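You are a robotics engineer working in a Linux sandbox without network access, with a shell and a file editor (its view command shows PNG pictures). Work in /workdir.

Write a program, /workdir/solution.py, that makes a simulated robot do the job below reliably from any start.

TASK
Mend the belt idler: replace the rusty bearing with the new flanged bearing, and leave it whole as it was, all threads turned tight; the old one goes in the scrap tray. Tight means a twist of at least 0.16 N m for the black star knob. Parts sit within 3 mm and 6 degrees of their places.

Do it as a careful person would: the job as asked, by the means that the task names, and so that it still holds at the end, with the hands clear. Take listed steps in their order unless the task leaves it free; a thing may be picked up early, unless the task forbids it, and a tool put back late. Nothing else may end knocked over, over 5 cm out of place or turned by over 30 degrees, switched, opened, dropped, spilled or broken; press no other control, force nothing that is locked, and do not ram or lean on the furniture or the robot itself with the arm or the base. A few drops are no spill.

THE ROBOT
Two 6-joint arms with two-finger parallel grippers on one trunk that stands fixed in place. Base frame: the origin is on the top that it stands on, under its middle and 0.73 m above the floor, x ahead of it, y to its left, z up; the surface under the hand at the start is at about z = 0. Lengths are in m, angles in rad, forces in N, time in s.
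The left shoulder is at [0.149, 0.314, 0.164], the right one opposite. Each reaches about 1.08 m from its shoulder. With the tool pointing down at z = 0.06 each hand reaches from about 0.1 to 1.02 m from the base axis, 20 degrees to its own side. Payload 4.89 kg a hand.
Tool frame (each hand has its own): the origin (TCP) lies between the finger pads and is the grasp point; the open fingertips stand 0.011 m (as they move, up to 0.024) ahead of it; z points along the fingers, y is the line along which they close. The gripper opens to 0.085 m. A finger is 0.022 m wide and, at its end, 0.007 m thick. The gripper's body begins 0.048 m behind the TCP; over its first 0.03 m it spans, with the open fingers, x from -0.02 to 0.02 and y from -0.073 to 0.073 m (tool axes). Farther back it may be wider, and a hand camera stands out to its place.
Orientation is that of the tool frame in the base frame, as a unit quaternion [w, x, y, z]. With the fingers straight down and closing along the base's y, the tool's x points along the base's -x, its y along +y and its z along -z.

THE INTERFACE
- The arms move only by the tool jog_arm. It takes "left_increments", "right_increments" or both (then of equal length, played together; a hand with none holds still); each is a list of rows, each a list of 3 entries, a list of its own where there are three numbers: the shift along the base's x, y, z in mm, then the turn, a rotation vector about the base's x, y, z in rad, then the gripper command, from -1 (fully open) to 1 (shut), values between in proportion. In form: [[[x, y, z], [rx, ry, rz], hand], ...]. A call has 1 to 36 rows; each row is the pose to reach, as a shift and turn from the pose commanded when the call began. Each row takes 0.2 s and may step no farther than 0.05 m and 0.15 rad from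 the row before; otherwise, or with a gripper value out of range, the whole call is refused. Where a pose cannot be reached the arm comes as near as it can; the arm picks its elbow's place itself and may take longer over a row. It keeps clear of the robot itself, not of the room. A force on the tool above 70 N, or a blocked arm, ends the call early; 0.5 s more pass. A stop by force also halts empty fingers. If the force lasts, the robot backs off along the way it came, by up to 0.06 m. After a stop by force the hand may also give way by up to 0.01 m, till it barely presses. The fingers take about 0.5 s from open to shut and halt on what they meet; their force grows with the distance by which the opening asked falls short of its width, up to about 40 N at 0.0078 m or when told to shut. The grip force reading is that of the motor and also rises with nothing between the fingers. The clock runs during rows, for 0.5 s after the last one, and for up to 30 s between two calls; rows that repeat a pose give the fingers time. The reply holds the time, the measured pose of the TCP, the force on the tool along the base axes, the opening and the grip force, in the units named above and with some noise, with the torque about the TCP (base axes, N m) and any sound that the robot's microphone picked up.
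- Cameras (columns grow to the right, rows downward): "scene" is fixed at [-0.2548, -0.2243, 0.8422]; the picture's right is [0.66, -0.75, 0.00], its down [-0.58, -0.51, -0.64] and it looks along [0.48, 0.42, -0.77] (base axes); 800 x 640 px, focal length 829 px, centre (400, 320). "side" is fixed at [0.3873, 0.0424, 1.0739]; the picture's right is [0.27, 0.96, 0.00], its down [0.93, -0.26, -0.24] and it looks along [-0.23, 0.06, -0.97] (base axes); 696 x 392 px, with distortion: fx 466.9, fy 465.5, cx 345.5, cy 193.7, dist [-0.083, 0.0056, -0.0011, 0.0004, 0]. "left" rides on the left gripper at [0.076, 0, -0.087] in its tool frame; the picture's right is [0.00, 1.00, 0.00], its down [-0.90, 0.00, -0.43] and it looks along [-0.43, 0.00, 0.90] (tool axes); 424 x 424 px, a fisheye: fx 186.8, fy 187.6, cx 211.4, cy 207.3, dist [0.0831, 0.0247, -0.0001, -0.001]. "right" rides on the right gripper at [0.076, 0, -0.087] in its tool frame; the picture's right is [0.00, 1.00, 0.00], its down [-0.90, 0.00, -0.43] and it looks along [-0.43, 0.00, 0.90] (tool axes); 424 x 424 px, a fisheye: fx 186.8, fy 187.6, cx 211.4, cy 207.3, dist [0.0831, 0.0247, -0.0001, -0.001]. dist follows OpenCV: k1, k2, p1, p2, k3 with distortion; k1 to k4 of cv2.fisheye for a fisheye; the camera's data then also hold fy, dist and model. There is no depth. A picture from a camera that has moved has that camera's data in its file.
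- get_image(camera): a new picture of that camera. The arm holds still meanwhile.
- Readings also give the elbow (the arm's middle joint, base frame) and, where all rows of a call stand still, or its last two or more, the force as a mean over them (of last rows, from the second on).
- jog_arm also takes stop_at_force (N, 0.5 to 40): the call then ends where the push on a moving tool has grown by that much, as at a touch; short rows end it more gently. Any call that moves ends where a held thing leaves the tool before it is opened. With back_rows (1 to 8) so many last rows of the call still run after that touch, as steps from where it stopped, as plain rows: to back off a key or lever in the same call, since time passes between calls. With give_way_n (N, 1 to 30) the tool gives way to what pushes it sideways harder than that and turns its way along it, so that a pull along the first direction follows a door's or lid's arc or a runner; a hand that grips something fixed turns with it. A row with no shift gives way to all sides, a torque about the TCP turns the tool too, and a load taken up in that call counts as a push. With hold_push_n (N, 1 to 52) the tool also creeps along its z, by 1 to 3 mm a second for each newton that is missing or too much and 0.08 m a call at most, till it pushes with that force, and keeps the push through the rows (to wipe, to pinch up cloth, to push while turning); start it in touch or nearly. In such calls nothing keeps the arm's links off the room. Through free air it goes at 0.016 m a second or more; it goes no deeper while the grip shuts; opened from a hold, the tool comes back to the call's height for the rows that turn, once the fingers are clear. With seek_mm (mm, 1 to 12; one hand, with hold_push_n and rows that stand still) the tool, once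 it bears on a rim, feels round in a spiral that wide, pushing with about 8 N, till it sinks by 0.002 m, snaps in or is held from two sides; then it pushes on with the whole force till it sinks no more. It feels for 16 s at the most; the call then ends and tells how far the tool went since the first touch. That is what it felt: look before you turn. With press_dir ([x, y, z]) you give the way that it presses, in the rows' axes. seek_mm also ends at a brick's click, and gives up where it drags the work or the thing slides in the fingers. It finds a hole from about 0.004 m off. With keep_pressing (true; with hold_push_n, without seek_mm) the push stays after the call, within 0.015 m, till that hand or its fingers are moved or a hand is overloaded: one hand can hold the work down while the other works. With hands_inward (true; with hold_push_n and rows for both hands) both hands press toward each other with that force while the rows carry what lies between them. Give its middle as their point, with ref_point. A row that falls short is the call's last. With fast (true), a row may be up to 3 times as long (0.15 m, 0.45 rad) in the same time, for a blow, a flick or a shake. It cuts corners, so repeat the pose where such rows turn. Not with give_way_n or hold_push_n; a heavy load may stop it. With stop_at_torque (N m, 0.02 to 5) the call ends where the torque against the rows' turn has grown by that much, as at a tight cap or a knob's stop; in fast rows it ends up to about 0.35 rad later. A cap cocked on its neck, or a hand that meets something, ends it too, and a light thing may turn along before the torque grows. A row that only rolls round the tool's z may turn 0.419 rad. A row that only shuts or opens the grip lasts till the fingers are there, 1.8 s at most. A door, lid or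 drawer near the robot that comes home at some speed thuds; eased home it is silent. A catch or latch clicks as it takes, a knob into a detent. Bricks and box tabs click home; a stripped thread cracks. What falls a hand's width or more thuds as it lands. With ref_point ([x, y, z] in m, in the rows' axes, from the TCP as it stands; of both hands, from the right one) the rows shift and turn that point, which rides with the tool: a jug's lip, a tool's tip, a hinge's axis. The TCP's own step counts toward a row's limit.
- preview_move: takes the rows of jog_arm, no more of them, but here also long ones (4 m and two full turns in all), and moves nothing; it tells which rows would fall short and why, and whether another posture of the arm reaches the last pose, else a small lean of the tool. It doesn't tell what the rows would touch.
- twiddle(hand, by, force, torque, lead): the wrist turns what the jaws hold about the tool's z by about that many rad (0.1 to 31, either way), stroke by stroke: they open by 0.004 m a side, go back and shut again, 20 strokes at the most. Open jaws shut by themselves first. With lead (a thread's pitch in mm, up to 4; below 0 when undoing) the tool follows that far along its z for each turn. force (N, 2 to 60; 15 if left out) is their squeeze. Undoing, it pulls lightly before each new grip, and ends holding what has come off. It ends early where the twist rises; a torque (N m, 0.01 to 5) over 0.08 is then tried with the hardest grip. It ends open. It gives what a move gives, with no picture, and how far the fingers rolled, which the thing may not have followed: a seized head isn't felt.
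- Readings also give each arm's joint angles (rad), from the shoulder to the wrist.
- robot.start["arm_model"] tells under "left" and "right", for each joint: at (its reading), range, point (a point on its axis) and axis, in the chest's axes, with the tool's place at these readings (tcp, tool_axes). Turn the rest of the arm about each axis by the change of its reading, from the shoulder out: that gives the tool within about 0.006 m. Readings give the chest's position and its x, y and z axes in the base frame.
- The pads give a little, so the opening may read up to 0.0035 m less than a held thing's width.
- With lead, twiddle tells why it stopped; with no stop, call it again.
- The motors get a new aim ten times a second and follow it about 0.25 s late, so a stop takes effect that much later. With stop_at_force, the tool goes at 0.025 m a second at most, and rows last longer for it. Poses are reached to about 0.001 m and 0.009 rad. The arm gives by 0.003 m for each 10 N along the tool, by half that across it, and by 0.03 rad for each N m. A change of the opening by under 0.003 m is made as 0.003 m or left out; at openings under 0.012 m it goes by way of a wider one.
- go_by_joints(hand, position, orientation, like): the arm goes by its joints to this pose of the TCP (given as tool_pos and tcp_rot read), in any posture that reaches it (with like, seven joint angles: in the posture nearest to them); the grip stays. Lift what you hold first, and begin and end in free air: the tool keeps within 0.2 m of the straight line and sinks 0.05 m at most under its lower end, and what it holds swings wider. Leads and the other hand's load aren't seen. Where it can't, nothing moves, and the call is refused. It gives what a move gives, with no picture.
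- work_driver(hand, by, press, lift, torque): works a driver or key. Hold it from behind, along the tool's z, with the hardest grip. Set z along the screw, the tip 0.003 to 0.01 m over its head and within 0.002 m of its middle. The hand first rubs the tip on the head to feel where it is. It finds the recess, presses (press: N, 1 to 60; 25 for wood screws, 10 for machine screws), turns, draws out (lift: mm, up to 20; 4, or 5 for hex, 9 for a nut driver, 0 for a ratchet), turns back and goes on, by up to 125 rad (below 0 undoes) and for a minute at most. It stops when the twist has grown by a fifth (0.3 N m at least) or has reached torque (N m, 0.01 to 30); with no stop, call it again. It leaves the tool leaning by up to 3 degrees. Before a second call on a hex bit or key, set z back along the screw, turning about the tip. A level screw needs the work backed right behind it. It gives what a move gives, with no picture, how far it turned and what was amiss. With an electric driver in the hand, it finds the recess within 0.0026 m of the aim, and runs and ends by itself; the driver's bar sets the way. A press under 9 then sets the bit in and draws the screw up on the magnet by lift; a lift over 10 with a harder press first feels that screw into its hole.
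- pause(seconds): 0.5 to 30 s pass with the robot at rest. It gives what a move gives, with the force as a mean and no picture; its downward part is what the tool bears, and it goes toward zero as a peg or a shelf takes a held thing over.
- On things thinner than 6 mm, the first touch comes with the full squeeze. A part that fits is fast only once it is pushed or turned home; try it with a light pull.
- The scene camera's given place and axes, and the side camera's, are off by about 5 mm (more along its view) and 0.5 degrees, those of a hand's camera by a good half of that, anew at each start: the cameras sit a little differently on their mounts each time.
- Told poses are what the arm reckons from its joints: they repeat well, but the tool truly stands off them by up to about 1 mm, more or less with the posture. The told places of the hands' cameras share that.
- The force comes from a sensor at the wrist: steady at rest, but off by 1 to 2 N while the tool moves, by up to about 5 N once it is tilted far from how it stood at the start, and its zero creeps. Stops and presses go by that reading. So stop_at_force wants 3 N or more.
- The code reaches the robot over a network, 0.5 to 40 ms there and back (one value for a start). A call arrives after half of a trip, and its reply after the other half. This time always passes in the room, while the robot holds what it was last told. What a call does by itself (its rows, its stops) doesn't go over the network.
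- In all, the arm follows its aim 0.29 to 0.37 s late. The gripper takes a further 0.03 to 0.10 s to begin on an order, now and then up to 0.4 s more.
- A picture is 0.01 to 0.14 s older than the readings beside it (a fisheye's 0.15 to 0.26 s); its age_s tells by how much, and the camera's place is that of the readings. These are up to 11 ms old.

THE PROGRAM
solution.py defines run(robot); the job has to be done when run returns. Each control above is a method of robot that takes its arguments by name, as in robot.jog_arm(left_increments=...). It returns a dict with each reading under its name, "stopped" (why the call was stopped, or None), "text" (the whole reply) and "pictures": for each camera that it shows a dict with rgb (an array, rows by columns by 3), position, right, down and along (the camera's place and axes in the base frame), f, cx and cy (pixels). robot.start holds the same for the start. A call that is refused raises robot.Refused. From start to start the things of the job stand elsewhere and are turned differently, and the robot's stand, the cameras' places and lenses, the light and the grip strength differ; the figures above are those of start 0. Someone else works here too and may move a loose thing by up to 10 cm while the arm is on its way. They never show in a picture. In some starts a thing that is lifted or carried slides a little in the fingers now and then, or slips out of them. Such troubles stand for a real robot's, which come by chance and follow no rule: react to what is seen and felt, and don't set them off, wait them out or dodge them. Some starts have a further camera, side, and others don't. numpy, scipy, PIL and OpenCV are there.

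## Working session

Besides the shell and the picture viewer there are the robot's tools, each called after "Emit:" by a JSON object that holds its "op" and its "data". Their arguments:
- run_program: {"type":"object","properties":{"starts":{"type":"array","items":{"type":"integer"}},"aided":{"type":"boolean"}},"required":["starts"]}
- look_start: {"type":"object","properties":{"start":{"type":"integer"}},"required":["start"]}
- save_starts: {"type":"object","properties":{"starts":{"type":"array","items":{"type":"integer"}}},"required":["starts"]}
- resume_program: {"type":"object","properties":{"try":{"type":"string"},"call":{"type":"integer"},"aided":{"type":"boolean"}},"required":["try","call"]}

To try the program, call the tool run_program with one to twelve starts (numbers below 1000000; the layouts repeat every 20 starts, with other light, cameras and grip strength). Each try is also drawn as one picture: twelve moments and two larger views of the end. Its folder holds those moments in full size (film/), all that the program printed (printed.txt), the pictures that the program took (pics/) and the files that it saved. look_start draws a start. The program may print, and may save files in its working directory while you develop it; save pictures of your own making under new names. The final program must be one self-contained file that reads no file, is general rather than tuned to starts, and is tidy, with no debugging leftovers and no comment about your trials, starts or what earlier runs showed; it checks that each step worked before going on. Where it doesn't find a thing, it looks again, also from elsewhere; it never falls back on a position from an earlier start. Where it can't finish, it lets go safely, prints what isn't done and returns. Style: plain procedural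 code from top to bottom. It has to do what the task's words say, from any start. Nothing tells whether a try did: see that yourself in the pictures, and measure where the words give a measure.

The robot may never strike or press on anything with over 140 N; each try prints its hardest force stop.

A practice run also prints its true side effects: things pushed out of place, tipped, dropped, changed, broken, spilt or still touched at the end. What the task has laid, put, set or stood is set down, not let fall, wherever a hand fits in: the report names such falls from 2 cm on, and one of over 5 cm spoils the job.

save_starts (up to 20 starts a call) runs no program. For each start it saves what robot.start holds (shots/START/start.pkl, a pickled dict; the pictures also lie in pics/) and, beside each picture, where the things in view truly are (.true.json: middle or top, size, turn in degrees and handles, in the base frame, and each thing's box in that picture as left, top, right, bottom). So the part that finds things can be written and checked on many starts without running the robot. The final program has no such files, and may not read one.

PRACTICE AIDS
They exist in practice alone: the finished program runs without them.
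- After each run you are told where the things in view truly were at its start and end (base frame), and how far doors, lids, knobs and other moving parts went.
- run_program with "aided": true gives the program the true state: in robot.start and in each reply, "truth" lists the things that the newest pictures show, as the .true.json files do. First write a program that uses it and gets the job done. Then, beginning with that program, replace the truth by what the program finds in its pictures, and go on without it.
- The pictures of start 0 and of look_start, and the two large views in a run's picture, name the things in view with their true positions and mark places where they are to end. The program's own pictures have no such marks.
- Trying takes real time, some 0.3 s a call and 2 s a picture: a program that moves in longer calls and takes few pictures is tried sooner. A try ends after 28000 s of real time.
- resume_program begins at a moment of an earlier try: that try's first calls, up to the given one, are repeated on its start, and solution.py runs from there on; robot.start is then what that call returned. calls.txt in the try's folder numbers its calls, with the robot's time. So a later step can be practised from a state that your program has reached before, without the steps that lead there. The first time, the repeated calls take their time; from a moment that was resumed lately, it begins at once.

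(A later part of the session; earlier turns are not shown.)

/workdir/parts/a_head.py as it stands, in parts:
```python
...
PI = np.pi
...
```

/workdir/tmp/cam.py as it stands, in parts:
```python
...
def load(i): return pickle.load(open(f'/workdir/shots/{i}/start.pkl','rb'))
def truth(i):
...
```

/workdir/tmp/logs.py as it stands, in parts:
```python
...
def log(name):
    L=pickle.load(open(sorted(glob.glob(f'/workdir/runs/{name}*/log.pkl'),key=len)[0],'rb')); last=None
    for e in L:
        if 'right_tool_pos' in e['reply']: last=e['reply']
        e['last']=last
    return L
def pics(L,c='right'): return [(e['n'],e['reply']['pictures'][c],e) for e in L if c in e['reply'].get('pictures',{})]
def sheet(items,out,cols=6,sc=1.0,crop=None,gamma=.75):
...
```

```bash
cd /workdir; cat prog.py; cat wrap.py; cat dev_solution.py; cat tmp/logs.py; cat tmp/cam.py; cat tmp/t1.py
```

```text
import numpy as np
from scipy.spatial.transform import Rotation
from scipy.spatial import cKDTree
PI=np.pi
LEAN=0.52; TRAVEL=0.19; TIP=0.130
PARTS={
 'knob':dict(width=.030,span=.034,height=.023,seat=.121,hold=.029,lean=0,t='black star knob'),
 'collar':dict(width=.029,span=.029,height=.012,seat=.108,hold=.026,lean=0,t='thrust collar'),
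 'upper':dict(width=.042,span=.042,height=.020,seat=.088,hold=.0325,lean=0,t='flanged bearing'),
 'drum':dict(width=.056,span=.056,height=.050,seat=.048,hold=.046,lean=0,t='idler drum'),
 'spacer':dict(width=.018,span=.018,height=.030,seat=.058,hold=.032,lean=0,t='brass spacer'),
 'rusty':dict(width=.042,span=.042,height=.020,seat=.038,hold=.0245,lean=LEAN,t='rusty bearing'),
 'new':dict(width=.042,span=.042,height=.020,seat=.038,hold=.0262,lean=LEAN,t='flanged bearing')}
class Stuck(Exception): pass
S={}
def attitude(yaw,lean): return Rotation.from_euler('ZY',[yaw,PI+lean])
def pose(h='right'):
    L=S['last']; w,x,y,z=L[h+'_tcp_rot']; return np.array(L[h+'_tool_pos']),Rotation.from_quat([x,y,z,w])
def posture():
    p,R=pose(); M=R.as_matrix(); j=S['last']['right_joint angles']
    yaw=np.arctan2(-M[0,1],M[1,1]); yaw+=2*PI*round((j[0]-j[6]-yaw)/(2*PI))
    return np.array([*p,yaw,np.arcsin(M[2,0])])
def rows_for(ps):
    p,R=pose()
    return [[((q[:3]-p)*1000).tolist(),(attitude(q[3],q[4])*R.inv()).as_rotvec().tolist(),S['grip']] for q in ps]
def between(a,b,step,turn):
    n=int(np.ceil(max(np.linalg.norm((b-a)[:3])/step,np.linalg.norm((b-a)[3:])/turn,1)))
    return [a+(b-a)*i/n for i in range(1,n+1)]
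def note(tag):
    L=S['last']; print(tag,'t',L['t'],L['right_tool_pos'],'F',L['right_contact_force'],'gap',L['right_finger_gap'],(L['stopped'] or '')[:90])
def move(q,step=.03,**k):
    ps=between(posture(),np.array(q,float),step,.12)
    while ps:
        n=22 if abs(ps[-1][3]-ps[0][3])>2.5 else 33
        part,ps=ps[:n],ps[n:]
        S['last']=S['r'].jog_arm(right_increments=rows_for(part+part[-1:]*(0 if ps else 2)),**k)
        if 'out of reach' in S['last']['text']: print(S['last']['text']); raise Stuck('reach')
        if S['last']['stopped']:
            if 'as much as' not in S['last']['stopped']: note('STOP'); print(S['last']['text'])
            return False
    return True
def jaws(g):
    S['grip']=float(np.clip(1-2*g/.085,-1,1)); S['last']=S['r'].jog_arm(right_increments=[[[0,0,0],[0,0,0],S['grip']]]*2)
def look(c='right'):
    r=S['r'].get_image(camera=c); return r['pictures'][c]
def route(q):
    a=posture(); q=np.array(q,float); top=max(TRAVEL,q[2])
    return [np.array([a[0],a[1],max(a[2],top),a[3],a[4]]),np.array([q[0],q[1],top,q[3],q[4]]),q]
def reachable(q):
    ps=[]; a=posture()
    for b in route(q): ps+=between(a,b,1,.9); a=b
    return 'fall short' not in S['r'].preview_move(right_increments=rows_for(ps))['text']
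def travel(q):
    for b in route(q):
        if np.abs(b-posture()).max()>.003:
            if not move(b): return False
    return True
def tcp(xy,z,yaw,lean):
    o=.004*lean/LEAN
    return np.array([xy[0]+o*np.cos(yaw),xy[1]+o*np.sin(yaw),z,yaw,lean])
def truth(name):
    P=PARTS[name]; c=[t for t in S['r'].truth if t['name']==P['t']]
    if name in('new','upper'):
        ref=S['at'].get(name)
        c.sort(key=lambda t:(t['tilt']>90)!=(name=='upper'))
    return c[0] if c else None
def cloud(skip):
    pts=[]
    def column(xy,r,h):
        for z in np.arange(h,0,-.01):
            for a in np.arange(0,2*PI,.4): pts.append([xy[0]+r*np.cos(a),xy[1]+r*np.sin(a),z])
        pts.append([*xy,h])
    for n,xy in S['at'].items():
        if n!=skip: column(xy,PARTS[n]['span']/2,PARTS[n]['height'])
    if skip!='axle':
        column(S['axle'],.03,.145)
        for y in np.arange(0,.13,.01): column(S['axle']+[0,y],.03,.025)
    for t in S['things']:
        a=np.radians(t['yaw']); u=np.array([np.cos(a),np.sin(a)]); v=np.array([-u[1],u[0]])
        if t['name']=='scrap tray' and 'top' in t:
            for s in np.linspace(-1,1,15):
                for e in(-1,1):
                    for z in (.01,.03): pts.append([*(t['top'][:2]+u*.075*s+v*.06*e),z]); pts.append([*(t['top'][:2]+u*.075*e+v*.06*s),z])
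        if t['name']=='idler leaflet':
            for s in np.linspace(-.21,.21,43):
                for k in np.linspace(0,1,30): pts.append([*(t['centre'][:2]+u*s+v*(-.0965+.16*k)),.265*k])
    return cKDTree(pts)
def room(tree,q,g):
    tip=np.sqrt(.0572**2-(g/2-.0049)**2)-.032
    B=[(0,0,-.075,.03),(0,0,-.11,.047),(0,0,-.17,.045),(0,0,-.24,.07),(.08,0,-.1,.026)]
    for e in(-1,1): B+=[(0,e*(g/2+.007),tip-.008,.012),(0,e*(g/2+.007),tip-.028,.013),(0,e*(g/2+.015),tip-.05,.02),(0,e*.05,-.07,.025)]
    B=np.array(B); return (tree.query(q[:3]+attitude(q[3],q[4]).apply(B[:,:3]))[0]-B[:,3]).min()
def choose(xy,z,lean,g,skip,yaws=None):
    tree=cloud(skip); now=posture()[3]
    qs=[tcp(xy,z,y,lean) for y in (np.arange(-PI/2-.52,PI*1.25,PI/12) if yaws is None else yaws)]
    sc=[min(room(tree,q,g),.025)-.002*abs(q[3]-now) for q in qs]
    for i in np.argsort(sc)[::-1]:
        if reachable(qs[i]): print('  choose',np.round(qs[i],3),round(sc[i],3)); return qs[i]
    return None
def up(q,dz): return q+[0,0,dz,0,0]
def tell(name):
    t=truth(name); p,R=pose()
    if t: print('   T',name,t['centre'],t['yaw'],t['tilt'],'rel',np.round((np.array(t['centre'])-p)*1000,1))
def spot(name):
    tree=cloud(None); X,Y=np.meshgrid(np.arange(.1,.45,.01),np.arange(-.35,.25,.01)); G=np.stack([X.ravel(),Y.ravel()],1)
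    flat=cKDTree(tree.data[:,:2]); d=flat.query(G)[0]-PARTS[name]['span']/2
    t=[t for t in S['things'] if 'top' in t][0]
    d=np.minimum(d,np.hypot(*(G-t['top'][:2]).T)-.08); d=np.minimum(d,np.hypot(*G.T)-.10); d=np.minimum(d,np.hypot(*(G-[.149,.314]).T)-.17); d=np.minimum(d,np.hypot(*(G-[.06,-.42]).T)-.25)
    sc=np.minimum(d,.055)-.06*np.hypot(*(G-S['axle']).T); return G[np.argmax(sc)],d[np.argmax(sc)]
def held(name): return abs(S['last']['right_finger_gap']-PARTS[name]['width'])<.005
def set_down(name,xy,floor=0):
    P=PARTS[name]; q=choose(xy,floor+P['hold'],P['lean'],P['span']+.012,None)
    if q is None: raise Stuck('no pose')
    travel(up(q,TRAVEL-q[2])); look(); tell(name)
    if not held(name): return False
    move(up(q,.015)); tell(name)
    if not held(name): return False
    move(up(q,-.006),.002,stop_at_force=4); note('set '+name); tell(name)
    jaws(P['span']+.012); move(up(q,.04)); look(); tell(name); S['at'][name]=np.array(xy); return True
def lost(name):
    print('LOST',name); S['last']=S['r'].pause(seconds=3); tell(name); look(); look('scene'); jaws(.085); travel([.24,-.02,.33,PI/2,0]); look(); tell(name); raise Stuck('lost')
def run(robot):
    S.update(r=robot,last=robot.start,grip=-1.0,at={})
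    try: job(robot)
    except Stuck as e: print('STUCK',e)
def job(robot):
    p,R=pose('left'); d=np.array([.45,.5,.40])-p; n=int(np.linalg.norm(d)/.04)+1
    S['last']=robot.jog_arm(left_increments=[[(d*1000*i/n).tolist(),[0,0,0],-1] for i in range(1,n+1)])
    a=posture(); move(up(a,.35-a[2])); move([.24,-.02,.35,PI/2,0]); move([.24,-.02,.33,PI/2,0]); look(); look('scene'); S['things']=robot.truth
    move([.24,.02,.33,-PI/2,0]); look()
    S['axle']=ax=np.array(truth('drum')['centre'][:2]); S['at']['new']=np.array(truth('new')['centre'][:2])
    for yaw,z in [(-PI/2,.22),(0,.17),(PI/2,.22),(PI,.17),(PI,.22),(PI/2,.17)]:
        q=[*ax,z,yaw,0]
        if reachable(q): travel(q); look()
        else: print('calib view not reachable',q)
    for name in ['knob','collar','upper','drum','spacer','rusty']:
        P=PARTS[name]; q=choose(ax,P['seat']+P['hold'],P['lean'],P['span']+.016,'axle',[PI/2] if name=='knob' else None)
        jaws(P['span']+.016); travel(up(q,max(.04,.16-q[2]))); look(); move(q,stop_at_force=8); jaws(0); note('grip '+name); look()
        if name=='knob':
            for i in range(6):
                S['last']=robot.twiddle(hand='right',by=-31,force=30,lead=-1.25); note('tw')
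                if S['last']['stopped']: break
            q=posture()
        move(up(q,TRAVEL-q[2]),.015); note('lifted'); tell(name)
        if not held(name): lost(name)
        look(); S['things']=[t for t in robot.truth] if any('top' in t for t in robot.truth) and any('idler leaflet'==t['name'] for t in robot.truth) else S['things']
        if name=='rusty': ok=set_down(name,np.array([t for t in S['things'] if 'top' in t][0]['top'][:2]),.004)
        else:
            xy,d=spot(name); print('spot',xy,d); ok=set_down(name,xy)
        if not ok: lost(name)
    for name in ['new','spacer','drum','upper','collar','knob']:
        P=PARTS[name]; jaws(P['span']+.016); xy=S['at'][name]
        for k in range(3):
            yaws=None
            if name=='knob': yaws=[y for y in np.radians(truth(name)['yaw'])+np.arange(-6,7)*PI/3 if -2<y<4]
            q=choose(xy,P['hold'],P['lean'],P['span']+.016,name,yaws)
            if q is None: raise Stuck('no pose')
            travel(up(q,.04)); look(); t=truth(name); new=np.array(t['centre'][:2])
            if np.linalg.norm(new-xy)<.003: break
            print('MOVED',name,xy,t); xy=S['at'][name]=new
        q=tcp(new,P['hold'],q[3],q[4]); move(up(q,.012)); move(q,.004,stop_at_force=5); jaws(0); note('pick '+name); tell(name); look(); del S['at'][name]
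        q=choose(ax,P['seat']+P['hold'],P['lean'],P['span']+.012,'axle',[PI/2,PI] if name=='knob' else None)
        travel(up(q,TIP+.008-P['seat'])); tell(name)
        if not held(name): lost(name)
        look(); move(up(q,-.003),.005,stop_at_force=6); note('seat '+name); tell(name)
        if name=='knob':
            S['last']=robot.jog_arm(right_increments=[[[0,0,0],[0,0,-.2*i],1] for i in range(1,8)],hold_push_n=4)
            for i in range(5):
                S['last']=robot.twiddle(hand='right',by=31,force=30,lead=1.25,torque=.3); note('tw'); tell(name)
                if S['last']['stopped']: break
        else:
            if pose()[0][2]>q[2]+.002:
                S['last']=robot.jog_arm(right_increments=[[[0,0,0],[0,0,.3*np.sin(i*PI/8)],1] for i in range(1,17)],hold_push_n=6); note('twist'); tell(name)
                move(up(q,-.003),.005,stop_at_force=6); note('seat '+name)
            jaws(P['span']+.012)
        q=posture(); move(up(q,max(.04,.16-q[2]))); look(); tell(name)
    travel([.24,-.02,.33,PI/2,0]); look()
"""dev only: records every call, picture and truth of a try"""
import pickle, sys, numpy as np, traceback
class Wrap:
    def __init__(s,robot):
        s._r=robot; s.start=robot.start; s.Refused=robot.Refused; s.log=[]; s.truth=robot.start.get('truth'); s.n=0
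        s.log.append(dict(n=0,call='start',args={},where='',reply=robot.start))
    def __getattr__(s,name):
        f=getattr(s._r,name)
        def call(**k):
            where='>'.join(fr.name for fr in traceback.extract_stack()[:-1] if fr.filename.endswith('prog.py'))
            r=f(**k); s.n+=1
            if r.get('truth'): s.truth=r['truth']
            s.log.append(dict(n=s.n,call=name,args=k,where=where,reply=r))
            return r
        return call
    def save(s):
        pickle.dump(s.log,open('log.pkl','wb'))
import sys; sys.path.insert(0,'/workdir')
import wrap, importlib.util, shutil
def run(robot):
    shutil.copy('/workdir/prog.py','prog.py')
    spec=importlib.util.spec_from_file_location('prog','prog.py'); prog=importlib.util.module_from_spec(spec); spec.loader.exec_module(prog)
    w=wrap.Wrap(robot)
    try: prog.run(w)
    finally: w.save()
import pickle,numpy as np,cv2,glob
def log(name):
    L=pickle.load(open(sorted(glob.glob(f'/workdir/runs/{name}*/log.pkl'),key=len)[0],'rb')); last=None
    for e in L:
        if 'right_tool_pos' in e['reply']: last=e['reply']
        e['last']=last
    return L
def pics(L,c='right'): return [(e['n'],e['reply']['pictures'][c],e) for e in L if c in e['reply'].get('pictures',{})]
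def sheet(items,out,cols=6,sc=1.0,crop=None,gamma=.75):
    ims=[]
    for tag,im in items:
        im=im[:,:,::-1] if im.ndim==3 else cv2.cvtColor(im,cv2.COLOR_GRAY2BGR)
        if crop: im=im[crop[1]:crop[3],crop[0]:crop[2]]
        im=cv2.resize(np.ascontiguousarray(im),None,fx=sc,fy=sc,interpolation=cv2.INTER_CUBIC if sc>1 else cv2.INTER_AREA)
        im=(255*(np.clip(im,0,255)/255)**gamma).astype('uint8'); cv2.putText(im,str(tag),(3,12),0,0.42,(0,255,255),1); ims.append(im)
    H=max(i.shape[0] for i in ims);W=max(i.shape[1] for i in ims);rows=(len(ims)+cols-1)//cols
    S=np.zeros((rows*H,cols*W,3),'uint8')
    for k,im in enumerate(ims): S[k//cols*H:k//cols*H+im.shape[0],k%cols*W:k%cols*W+im.shape[1]]=im
    cv2.imwrite(out,S)
import numpy as np, cv2, pickle, json, glob
def project(cam,P):
    P=np.asarray(P,float).reshape(-1,3)-np.asarray(cam['position'])
    x=P@np.asarray(cam['right']);y=P@np.asarray(cam['down']);z=P@np.asarray(cam['along'])
    fx=cam['f'];fy=cam.get('fy',fx)
    if cam.get('model')=='fisheye':
        r=np.hypot(x,y)+1e-12; th=np.arctan2(r,z);k=cam['dist']
        td=th*(1+k[0]*th**2+k[1]*th**4+k[2]*th**6+k[3]*th**8)
        a=x/r*td;b=y/r*td
    else:
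        a=x/z;b=y/z
        if 'dist' in cam:
            k1,k2,p1,p2,k3=cam['dist'];r2=a*a+b*b;g=1+k1*r2+k2*r2**2+k3*r2**3
            a,b=a*g+2*p1*a*b+p2*(r2+2*a*a),b*g+p1*(r2+2*b*b)+2*p2*a*b
    return np.stack([cam['cx']+fx*a,cam['cy']+fy*b],1)
def load(i): return pickle.load(open(f'/workdir/shots/{i}/start.pkl','rb'))
def truth(i):
    out={}
    for f in sorted(glob.glob(f'/workdir/shots/{i}/pics/*.true.json')):
        for t in json.load(open(f))['things']:
            n=t['name']
            if n=='flanged bearing' and t['centre'][2]<0.03: n='new'
            if n=='scrap tray' and 'top' not in t: continue
            out[n]=t
    return out
def loadpic(path):
    c=json.load(open(path.replace('.png','.json')))
    c['rgb']=cv2.imread(path)[:,:,::-1].copy()
    return c
import sys,time;sys.path.insert(0,'/workdir/tmp')
from logs import *
exec(open('/workdir/parts/a_head.py').read()+open('/workdir/parts/b_see.py').read())
TN={'black star knob':KNOB,'thrust collar':COLLAR,'idler drum':DRUM,'brass spacer':SPACER,'rusty bearing':RUSTY}
for nm,ax in [('009_start16',(.235,.015)),('009_start4',(.135,.115))]:
    P=pics(log(nm)); white=white_of(P[1][1]); print(nm,white)
    V=[make_view(p,white) for n,p,e in P[3:9]]
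    F=[fit(v,HOLE,[*ax,KNOB.seat],.008) for v in V]
    print([(np.round((f.foot[:2]-ax)*1000,1).tolist(),round(f.score,2)) for f in F])
    m,a,w=solve_mount(V,[f.foot+UP*.023 for f in F]); print(np.round(m*1000,2),np.round((a-ax)*1000,2),w)
    for n,p,e in P[9:]:
        v=mounted(make_view(p,white),m); tcp=np.array(e['last']['right_tool_pos']); out=[]
        for t in e['reply']['truth']:
            if 'centre' not in t: continue
            part=TN.get(t['name']) or ((UPPER if t['tilt']>90 else NEW) if t['name']=='flanged bearing' else None)
            if part is None: continue
            c=np.array(t['centre']); foot=c-UP*part.height/2
            if np.hypot(*(c-tcp)[:2])>.01 or tcp[2]-c[2]>.11: continue
            if any(o is not t and 'centre' in o and np.hypot(*(np.array(o['centre'])-c)[:2])<.005 and 0<o['centre'][2]-c[2]<.06 for o in e['reply']['truth']): continue
            t0=time.time(); f=fit(v,part,foot,.012)
            print(n,part.name,'dz',round((tcp[2]-foot[2])*1000),'err',np.round((f.foot-foot)[:2]*1000,1),'score',round(f.score,2),'turn',(round(np.degrees(f.turn)),t['yaw']%60) if part.lobes else '',np.round(height_on_axle(v,part,a),4) if abs(foot[2]-part.seat)<.002 else '')
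```

```bash
cd /workdir; cat > tmp/s1.py <<'E'
import sys;sys.path.insert(0,'/workdir/tmp')
from logs import *
it=[]
for nm in ['009_start4','009_start16']:
    P=pics(log(nm))
    for n,p,e in P[:3]: it.append((f'{nm} {n}',p['rgb']))
sheet(it,'tmp/a.png',cols=3,sc=1.2)
E
python tmp/s1.py; cat runs/009_start4/calls.txt | head -30; cat shots/0/pics/*scene*.true.json | head -c 3000
```

```text
1 1.4 s jog_arm
2 2.8 s jog_arm
3 6.7 s jog_arm
4 7.9 s jog_arm
5 7.9 s get_image
6 7.9 s get_image
7 13.0 s jog_arm
8 15.0 s jog_arm
9 15.0 s get_image
10 15.0 s preview_move
11 17.3 s jog_arm
12 17.3 s get_image
13 17.3 s preview_move
14 21.1 s jog_arm
15 22.4 s jog_arm
16 22.4 s get_image
17 22.4 s preview_move
18 23.8 s jog_arm
19 27.7 s jog_arm
20 28.9 s jog_arm
21 28.9 s get_image
22 28.9 s preview_move
23 32.7 s jog_arm
24 34.0 s jog_arm
25 34.0 s get_image
26 34.0 s preview_move
27 35.4 s jog_arm
28 36.7 s jog_arm
29 37.9 s jog_arm
30 37.9 s get_image
{"time_s": 0.0, "things": [{"name": "flanged bearing", "centre": [0.112, 0.167, 0.01], "size": [0.042, 0.042, 0.02], "yaw": 8.0, "tilt": 0, "foot_top_z": [0.0, 0.02], "box": [351, 395, 378, 428]}, {"name": "idler drum", "centre": [0.235, 0.115, 0.073], "size": [0.056, 0.056, 0.05], "yaw": -90.0, "tilt": 0, "foot_top_z": [0.048, 0.098], "box": [435, 310, 485, 370]}, {"name": "flanged bearing", "centre": [0.235, 0.115, 0.098], "size": [0.042, 0.042, 0.02], "yaw": -90.0, "tilt": 180, "foot_top_z": [0.088, 0.108], "box": [442, 310, 480, 340]}, {"name": "thrust collar", "centre": [0.235, 0.115, 0.114], "size": [0.029, 0.029, 0.012], "yaw": -90.0, "tilt": 0, "foot_top_z": [0.108, 0.12], "box": [448, 312, 475, 329]}, {"name": "black star knob", "centre": [0.235, 0.115, 0.132], "size": [0.034, 0.03, 0.023], "yaw": -90.0, "tilt": 0, "foot_top_z":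 [0.121, 0.144], "box": [447, 288, 478, 318]}, {"name": "rusty bearing", "centre": [0.235, 0.115, 0.048], "size": [0.042, 0.042, 0.02], "yaw": -90.0, "tilt": 0, "foot_top_z": [0.038, 0.058]}, {"name": "scrap tray", "top": [0.159, -0.082, 0.004], "size": [0.134, 0.104], "yaw": 158.0}, {"name": "idler leaflet", "centre": [0.541, 0.063, 0.133], "size": [0.42, 0.193, 0.265], "yaw": -100.0, "tilt": 0, "foot_top_z": [0.0, 0.265], "box": [471, 8, 758, 390]}, {"name": "carton leaflet", "centre": [0.836, 0.285, 0.133], "size": [0.42, 0.193, 0.265], "yaw": 90.0, "tilt": 0, "foot_top_z": [0.0, 0.265], "box": [467, 0, 748, 108]}]}
```

View /workdir/start0/pics/000_scene.png

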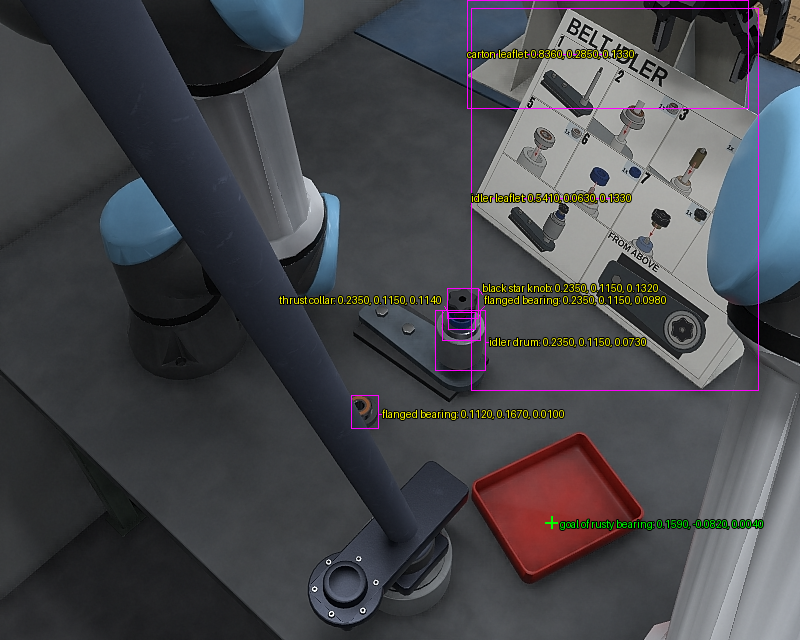

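View /workdir/tmp/a.png

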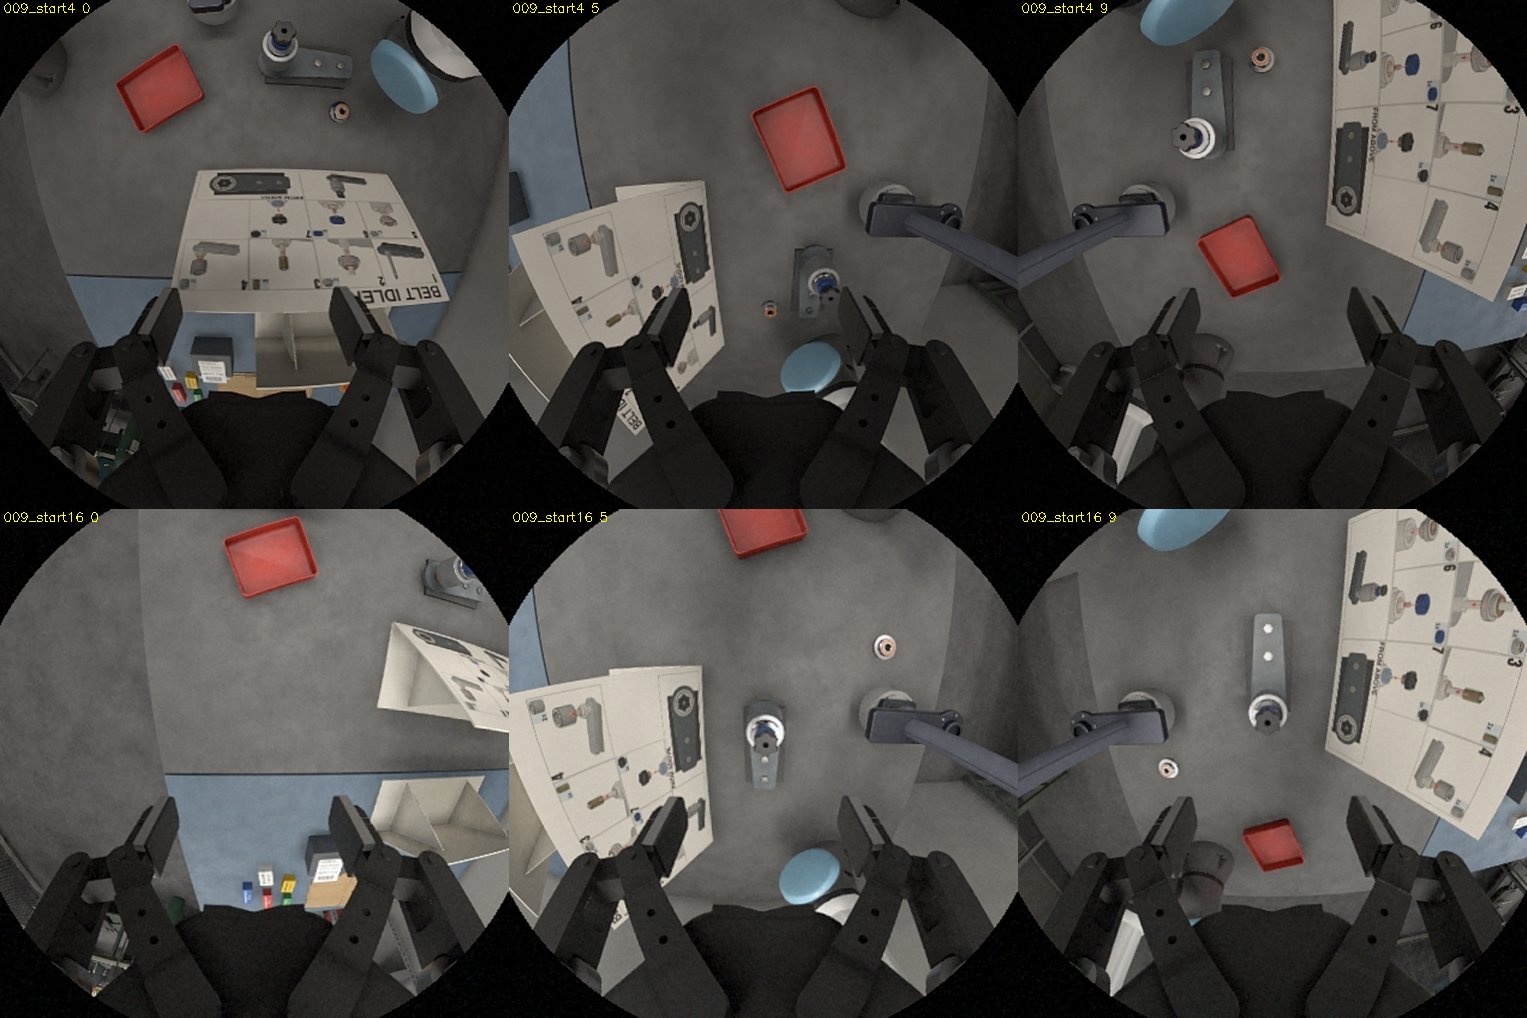

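```bash
cd /workdir; cat > tmp/s2.py <<'E'
import sys;sys.path.insert(0,'/workdir/tmp')
from cam import *
for i in range(20):
    T=truth(i); s=load(i)
    f=lambda n,k='centre':(np.round(T[n][k][:2],3).tolist(),T[n]['yaw']) if n in T else None
    print(i,'ax',f('idler drum')[0] if 'idler drum' in T else None,'new',f('new'),'tray',f('scrap tray','top'),'leaf',f('idler leaflet'),'R',np.round(s['right_tool_pos'],2),'L',np.round(s['left_tool_pos'],2),[k for k in T if k not in('idler drum','new','scrap tray','idler leaflet','flanged bearing','thrust collar','black star knob','rusty bearing','brass spacer')], list(s['pictures']))
print(load(0)['arm_model'])
E
python tmp/s2.py
```

```text
0 ax [0.235, 0.115] new ([0.112, 0.167], 8.0) tray ([0.159, -0.082], 158.0) leaf ([0.541, 0.063], -100.0) R [0.56 0.05 0.32] L [0.42 0.55 0.37] ['carton leaflet'] ['scene', 'right', 'left', 'side']
1 ax [0.185, 0.015] new ([0.188, -0.117], 76.0) tray ([0.353, -0.188], -122.0) leaf ([0.49, 0.145], -89.0) R [ 0.52 -0.36  0.43] L [0.46 0.13 0.4 ] [] ['scene', 'right', 'left', 'side']
2 ax [0.235, 0.115] new ([0.317, 0.059], 16.0) tray ([0.282, -0.143], 11.0) leaf ([0.584, 0.078], -88.0) R [ 0.47 -0.08  0.4 ] L [0.45 0.43 0.34] [] ['scene', 'right', 'left', 'side']
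3 ax [0.285, 0.065] new ([0.322, -0.016], 101.0) tray ([0.295, -0.244], -109.0) leaf ([0.595, 0.012], -100.0) R [ 0.58 -0.18  0.32] L [0.52 0.2  0.35] [] ['scene', 'right', 'left', 'side']
4 ax [0.135, 0.115] new ([0.224, 0.248], -19.0) tray ([0.177, -0.113], -66.0) leaf ([0.442, 0.166], -90.0) R [0.38 0.07 0.4 ] L [0.44 0.59 0.38] [] ['scene', 'right', 'left', 'side']
5 ax [0.235, 0.115] new ([0.256, -0.023], -19.0) tray ([0.237, -0.191], 167.0) leaf ([0.474, 0.157], -73.0) R [ 0.38 -0.08  0.42] L [0.5  0.39 0.35] [] ['scene', 'right', 'left', 'side']
6 ax [0.285, 0.065] new ([0.293, -0.066], -62.0) tray ([0.157, -0.08], 167.0) leaf ([0.582, 0.097], -106.0) R [ 0.53 -0.17  0.36] L [0.52 0.31 0.32] ['carton leaflet'] ['scene', 'right', 'left', 'side']
7 ax [0.235, 0.115] new ([0.182, -0.067], 128.0) tray ([0.279, -0.197], -95.0) leaf ([0.494, 0.248], -103.0) R [ 0.54 -0.15  0.35] L [0.48 0.3  0.34] ['carton leaflet'] ['scene', 'right', 'left', 'side']
8 ax [0.235, 0.115] new ([0.329, 0.008], -84.0) tray ([0.388, -0.209], -114.0) leaf ([0.572, 0.251], -82.0) R [ 0.55 -0.09  0.32] L [0.46 0.32 0.42] [] ['scene', 'right', 'left', 'side']
9 ax [0.235, 0.115] new ([0.132, 0.165], -144.0) tray ([0.321, -0.246], -109.0) leaf ([0.515, 0.175], -99.0) R [ 0.56 -0.03  0.33] L [0.52 0.5  0.37] [] ['scene', 'right', 'left', 'side']
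10 ax [0.185, 0.065] new ([0.317, 0.138], 127.0) tray ([0.219, -0.121], -56.0) leaf ([0.487, 0.018], -92.0) R [ 0.55 -0.11  0.33] L [0.62 0.39 0.33] ['carton leaflet'] ['scene', 'right', 'left', 'side']
11 ax [0.285, 0.065] new ([0.369, 0.04], -19.0) tray ([0.17, -0.104], -77.0) leaf ([0.594, 0.04], -93.0) R [ 0.38 -0.08  0.43] L [0.5  0.25 0.36] [] ['scene', 'right', 'left', 'side']
12 ax [0.235, 0.115] new ([0.283, 0.008], 45.0) tray ([0.174, -0.164], -62.0) leaf ([0.504, 0.074], -96.0) R [ 0.55 -0.11  0.35] L [0.43 0.36 0.41] [] ['scene', 'right', 'left', 'side']
13 ax [0.235, 0.115] new ([0.284, -0.006], -147.0) tray ([0.281, -0.206], -106.0) leaf ([0.54, 0.129], -94.0) R [ 0.54 -0.14  0.35] L [0.48 0.38 0.41] [] ['scene', 'right', 'left', 'side']
14 ax [0.235, 0.115] new ([0.254, -0.034], 91.0) tray ([0.194, -0.241], -61.0) leaf ([0.573, 0.246], -82.0) R [ 0.55 -0.08  0.36] L [0.56 0.44 0.4 ] [] ['scene', 'right', 'left', 'side']
15 ax [0.235, 0.115] new ([0.342, 0.111], -141.0) tray ([0.166, -0.193], -114.0) leaf ([0.543, 0.086], -107.0) R [ 0.56 -0.05  0.33] L [0.44 0.34 0.39] [] ['scene', 'right', 'left', 'side']
16 ax [0.235, 0.015] new ([0.016, -0.123], 57.0) tray ([0.248, -0.347], -71.0) leaf ([0.454, 0.124], -93.0) R [ 0.51 -0.38  0.4 ] L [0.47 0.01 0.41] [] ['scene', 'right', 'left', 'side']
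17 ax [0.235, 0.115] new ([0.169, -0.093], 56.0) tray ([0.325, -0.227], -114.0) leaf ([0.561, 0.219], -95.0) R [ 0.54 -0.14  0.35] L [0.6  0.35 0.38] ['carton leaflet'] ['scene', 'right', 'left', 'side']
18 ax [0.235, 0.115] new ([0.12, 0.148], 115.0) tray ([0.148, -0.046], 7.0) leaf ([0.511, 0.035], -103.0) R [0.38 0.06 0.4 ] L [0.45 0.51 0.34] [] ['scene', 'right', 'left', 'side']
19 ax [0.135, 0.065] new ([0.239, 0.035], 138.0) tray ([0.218, -0.167], -81.0) leaf ([0.455, 0.159], -85.0) R [ 0.45 -0.14  0.4 ] L [0.56 0.44 0.39] ['carton leaflet'] ['scene', 'right', 'left', 'side']
{'left': {'at': [-0.69813, -0.30212, 0.0, 1.76924, 1.46625, 1.57202, -0.69935], 'range': [[-2.96706, 2.96706], [-1.65806, 1.95477], [0.0, 0.0], [0.03491, 2.86234], [-1.15192, 4.76475], [-2.96706, 2.96706], [-3.05433, 3.05433]], 'point': [[0.06, 0.42, 0.0], [0.1487, 0.3143, 0.0], [0.1487, 0.3143, 0.0], [-0.0324, 0.3334, 0.4058], [0.2663, 0.584, 0.4464], [0.348, 0.4867, 0.4464], [0.4244, 0.551, 0.3463]], 'axis': [[0.0, 0.0, -1.0], [-0.6427, 0.7661, 0.0], [0.0, 0.0, 0.0], [-0.6427, 0.7661, 0.0], [0.6427, -0.7661, 0.0], [0.7661, 0.6427, -0.001], [0.0015, -0.0003, 1.0]], 'slides': [False, False, False, False, False, False, False], 'tcp': [0.4242, 0.551, 0.2042], 'tool_axes': [[-1.0, 0.0013, 0.0015], [0.0013, 1.0, 0.0003], [-0.0015, 0.0003, -1.0]]}, 'right': {'at': [0.55693, 0.43546, 0.0, 1.1013, 1.53624, 1.57062, 0.55606], 'range': [[-2.96706, 2.96706], [-1.65806, 1.95477], [0.0, 0.0], [0.03491, 2.86234], [-1.15192, 4.76475], [-2.96706, 2.96706], [-3.05433, 3.05433]], 'point': [[0.06, -0.42, 0.0], [-0.0129, -0.3029, 0.0], [-0.0129, -0.3029, 0.0], [0.2085, -0.3193, 0.3854], [0.5411, -0.1122, 0.3987], [0.4739, -0.0044, 0.3987], [0.5588, 0.0485, 0.2986]], 'axis': [[0.0, 0.0, 1.0], [-0.5286, 0.8489, 0.0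], [0.0, 0.0, 0.0], [-0.5286, 0.8489, 0.0], [0.5286, -0.8489, 0.0], [-0.8489, -0.5286, 0.0006], [-0.0006, -0.0002, -1.0]], 'slides': [False, False, False, False, False, False, False], 'tcp': [0.5587, 0.0484, 0.1566], 'tool_axes': [[-1.0, -0.0009, 0.0006], [-0.0009, 1.0, -0.0002], [-0.0006, -0.0002, -1.0]]}}
```

```bash
cd /workdir; cat > parts/d_move.py <<'E'

# ---------------------------------------------------------------- moving the hand

def attitude(pose):
    """The tool's orientation in a hand pose."""
    return Rotation.from_euler("ZY", [pose[3], PI + pose[4]])


def tool_turn(cell):
    """The right tool's orientation as last read."""
    w, x, y, z = cell.reading["right_tcp_rot"]
    return Rotation.from_quat([x, y, z, w])


def hand_pose(cell):
    """The right hand's pose as last read; its yaw is counted on as the wrist winds."""
    axes = tool_turn(cell).as_matrix()
    joints = cell.reading["right_joint angles"]
    yaw = np.arctan2(-axes[0, 1], axes[1, 1])
    yaw += 2 * PI * round((joints[0] - joints[6] - yaw) / (2 * PI))
    return np.array([*cell.reading["right_tool_pos"], yaw, np.arcsin(axes[2, 0])])


def at_height(pose, z):
    """The same pose at another height."""
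    return np.array([pose[0], pose[1], z, pose[3], pose[4]])


def between(start, end, step, turn):
    """Poses along the straight way to the end, no more than step and turn apart."""
    change = end - start
    count = int(np.ceil(max(np.linalg.norm(change[:3]) / step, np.linalg.norm(change[3:]) / turn, 1)))
    return [start + change * (n + 1) / count for n in range(count)]


def rows_for(cell, poses):
    """The rows that lead the right hand through these poses."""
    here, back = hand_pose(cell)[:3], tool_turn(cell).inv()
    return [[(1000 * (pose[:3] - here)).tolist(), (attitude(pose) * back).as_rotvec().tolist(), cell.grip]
            for pose in poses]


def move(cell, pose, step=0.03, **options):
    """Take the hand straight to a pose; tell whether it got there unhindered."""
    poses = between(hand_pose(cell), np.array(pose, float), step, 0.12)
    poses += poses[-1:] * 2
    batch = 24 if abs(poses[-1][3] - poses[0][3]) > 2.8 else 36
    for first in range(0, len(poses), batch):
        rows = rows_for(cell, poses[first:first + batch])
        cell.reading = cell.robot.jog_arm(right_increments=rows, **options)
        if cell.reading["stopped"] or "out of reach" in cell.reading["text"]:
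            return False
    return True


def set_jaws(cell, gap):
    """Open or shut the fingers to a gap."""
    cell.grip = float(np.clip(1 - 2 * gap / JAWS, -1, 1))
    cell.reading = cell.robot.jog_arm(right_increments=[[[0, 0, 0], [0, 0, 0], cell.grip]] * 2)
E
cat > tmp/probe1.py <<'E'

JAWS=.085
def park_left_arm(cell):
    here = np.array(cell.reading["left_tool_pos"])
    pivot = np.array(cell.robot.start["arm_model"]["left"]["point"][0][:2])
    out = here[:2] - pivot
    start = np.array([np.hypot(*out), np.arctan2(out[1], out[0]), here[2]])
    for end in (np.array([0.28, start[1], 0.68]), np.array([0.28, -1.99, 0.68])):
        way = start + (end - start) * np.linspace(0, 1, 25)[1:, None]
        way = np.column_stack([pivot[0] + way[:, 0] * np.cos(way[:, 1]), pivot[1] + way[:, 0] * np.sin(way[:, 1]), way[:, 2]])
        rows = [[(1000 * (point - cell.reading["left_tool_pos"])).tolist(), [0, 0, 0], -1] for point in way]
        cell.reading = cell.robot.jog_arm(left_increments=rows)
        print(cell.reading['left_tool_pos'],cell.reading['left_joint angles'],cell.reading['left_elbow'],cell.reading['stopped'],'out of reach' in cell.reading['text'])
        start = end
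def run(robot):
    cell=SimpleNamespace(robot=robot,reading=robot.start,grip=-1.0)
    park_left_arm(cell)
    move(cell,at_height(hand_pose(cell),.36))
    for q in [(.33,0,.36,0,0),(.24,-.02,.33,PI/2,0),(.24,.02,.33,-PI/2,0)]:
        print(move(cell,q)); robot.get_image(camera='right')
    robot.get_image(camera='scene')
E
cat parts/a_head.py parts/b_see.py parts/d_move.py tmp/probe1.py > prog.py; python -c "import prog"
```

```text
(no output)
```

Emit:
{"op": "run_program", "data": {"starts": [24,36], "aided": true}}

```text
start 24: the program ran to its end; ended at 26 s after 11 calls; force stops 0; side effects: none; picture: runs/010_start24/film.png
truly, at the start (base frame, m): flanged bearing middle [0.224, 0.248, 0.01], turned -19.0 degrees; idler drum middle [0.135, 0.115, 0.073], turned -90.0 degrees; flanged bearing middle [0.135, 0.115, 0.098], turned -90.0 degrees; thrust collar middle [0.135, 0.115, 0.114], turned -90.0 degrees; black star knob middle [0.135, 0.115, 0.132], turned -90.0 degrees; rusty bearing middle [0.135, 0.115, 0.048], turned -90.0 degrees; scrap tray top [0.177, -0.113, 0.004], turned -66.0 degrees; idler leaflet middle [0.443, 0.165, 0.133], turned -90.0 degrees
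truly, at the end (base frame, m): flanged bearing middle [0.224, 0.248, 0.01], turned -19.0 degrees; idler drum middle [0.135, 0.115, 0.073], turned -90.0 degrees; flanged bearing middle [0.135, 0.115, 0.098], turned -90.0 degrees; thrust collar middle [0.135, 0.115, 0.114], turned -90.0 degrees; black star knob middle [0.135, 0.115, 0.132], turned -90.0 degrees; rusty bearing middle [0.135, 0.115, 0.048], turned -90.0 degrees; scrap tray top [0.177, -0.113, 0.004], turned -66.0 degrees; idler leaflet middle [0.443, 0.165, 0.133], turned -90.0 degrees; scrap tray middle [0.177, -0.113, 0.015], turned -66.0 degrees
[0.3147, 0.5359, 0.6798] [-0.927, -0.133, 0.0, 0.672, 0.541, 1.571, -0.927] [0.032, 0.3711, 0.5851] None False
[-0.0542, 0.1648, 0.6798] [1.496, -0.131, 0.0, 0.668, 0.539, 1.573, 1.496] [0.0491, 0.4753, 0.5852] None False
True
True
True

start 36: the program ran to its end; ended at 28 s after 11 calls; force stops 0; side effects: none; picture: runs/010_start36/film.png
truly, at the start (base frame, m): flanged bearing middle [0.016, -0.123, 0.01], turned 57.0 degrees; idler drum middle [0.235, 0.015, 0.073], turned -90.0 degrees; flanged bearing middle [0.235, 0.015, 0.098], turned -90.0 degrees; thrust collar middle [0.235, 0.015, 0.114], turned -90.0 degrees; black star knob middle [0.235, 0.015, 0.132], turned -90.0 degrees; rusty bearing middle [0.235, 0.015, 0.048], turned -90.0 degrees; scrap tray top [0.248, -0.347, 0.004], turned -71.0 degrees; idler leaflet middle [0.454, 0.124, 0.133], turned -93.0 degrees; scrap tray middle [0.248, -0.347, 0.015], turned -71.0 degrees
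truly, at the end (base frame, m): flanged bearing middle [0.016, -0.123, 0.01], turned 57.0 degrees; idler drum middle [0.235, 0.015, 0.073], turned -90.0 degrees; flanged bearing middle [0.235, 0.015, 0.098], turned -90.0 degrees; thrust collar middle [0.235, 0.015, 0.114], turned -90.0 degrees; black star knob middle [0.235, 0.015, 0.132], turned -90.0 degrees; scrap tray top [0.248, -0.347, 0.004], turned -71.0 degrees; idler leaflet middle [0.454, 0.124, 0.133], turned -93.0 degrees
[0.275, 0.2407, 0.68] [0.195, -0.133, 0.0, 0.672, 0.541, 1.569, 0.195] [0.004, 0.4241, 0.585] None False
[-0.0535, 0.164, 0.6801] [1.491, -0.129, 0.0, 0.667, 0.538, 1.573, 1.492] [0.0488, 0.474, 0.5851] None False
True
True
True
```

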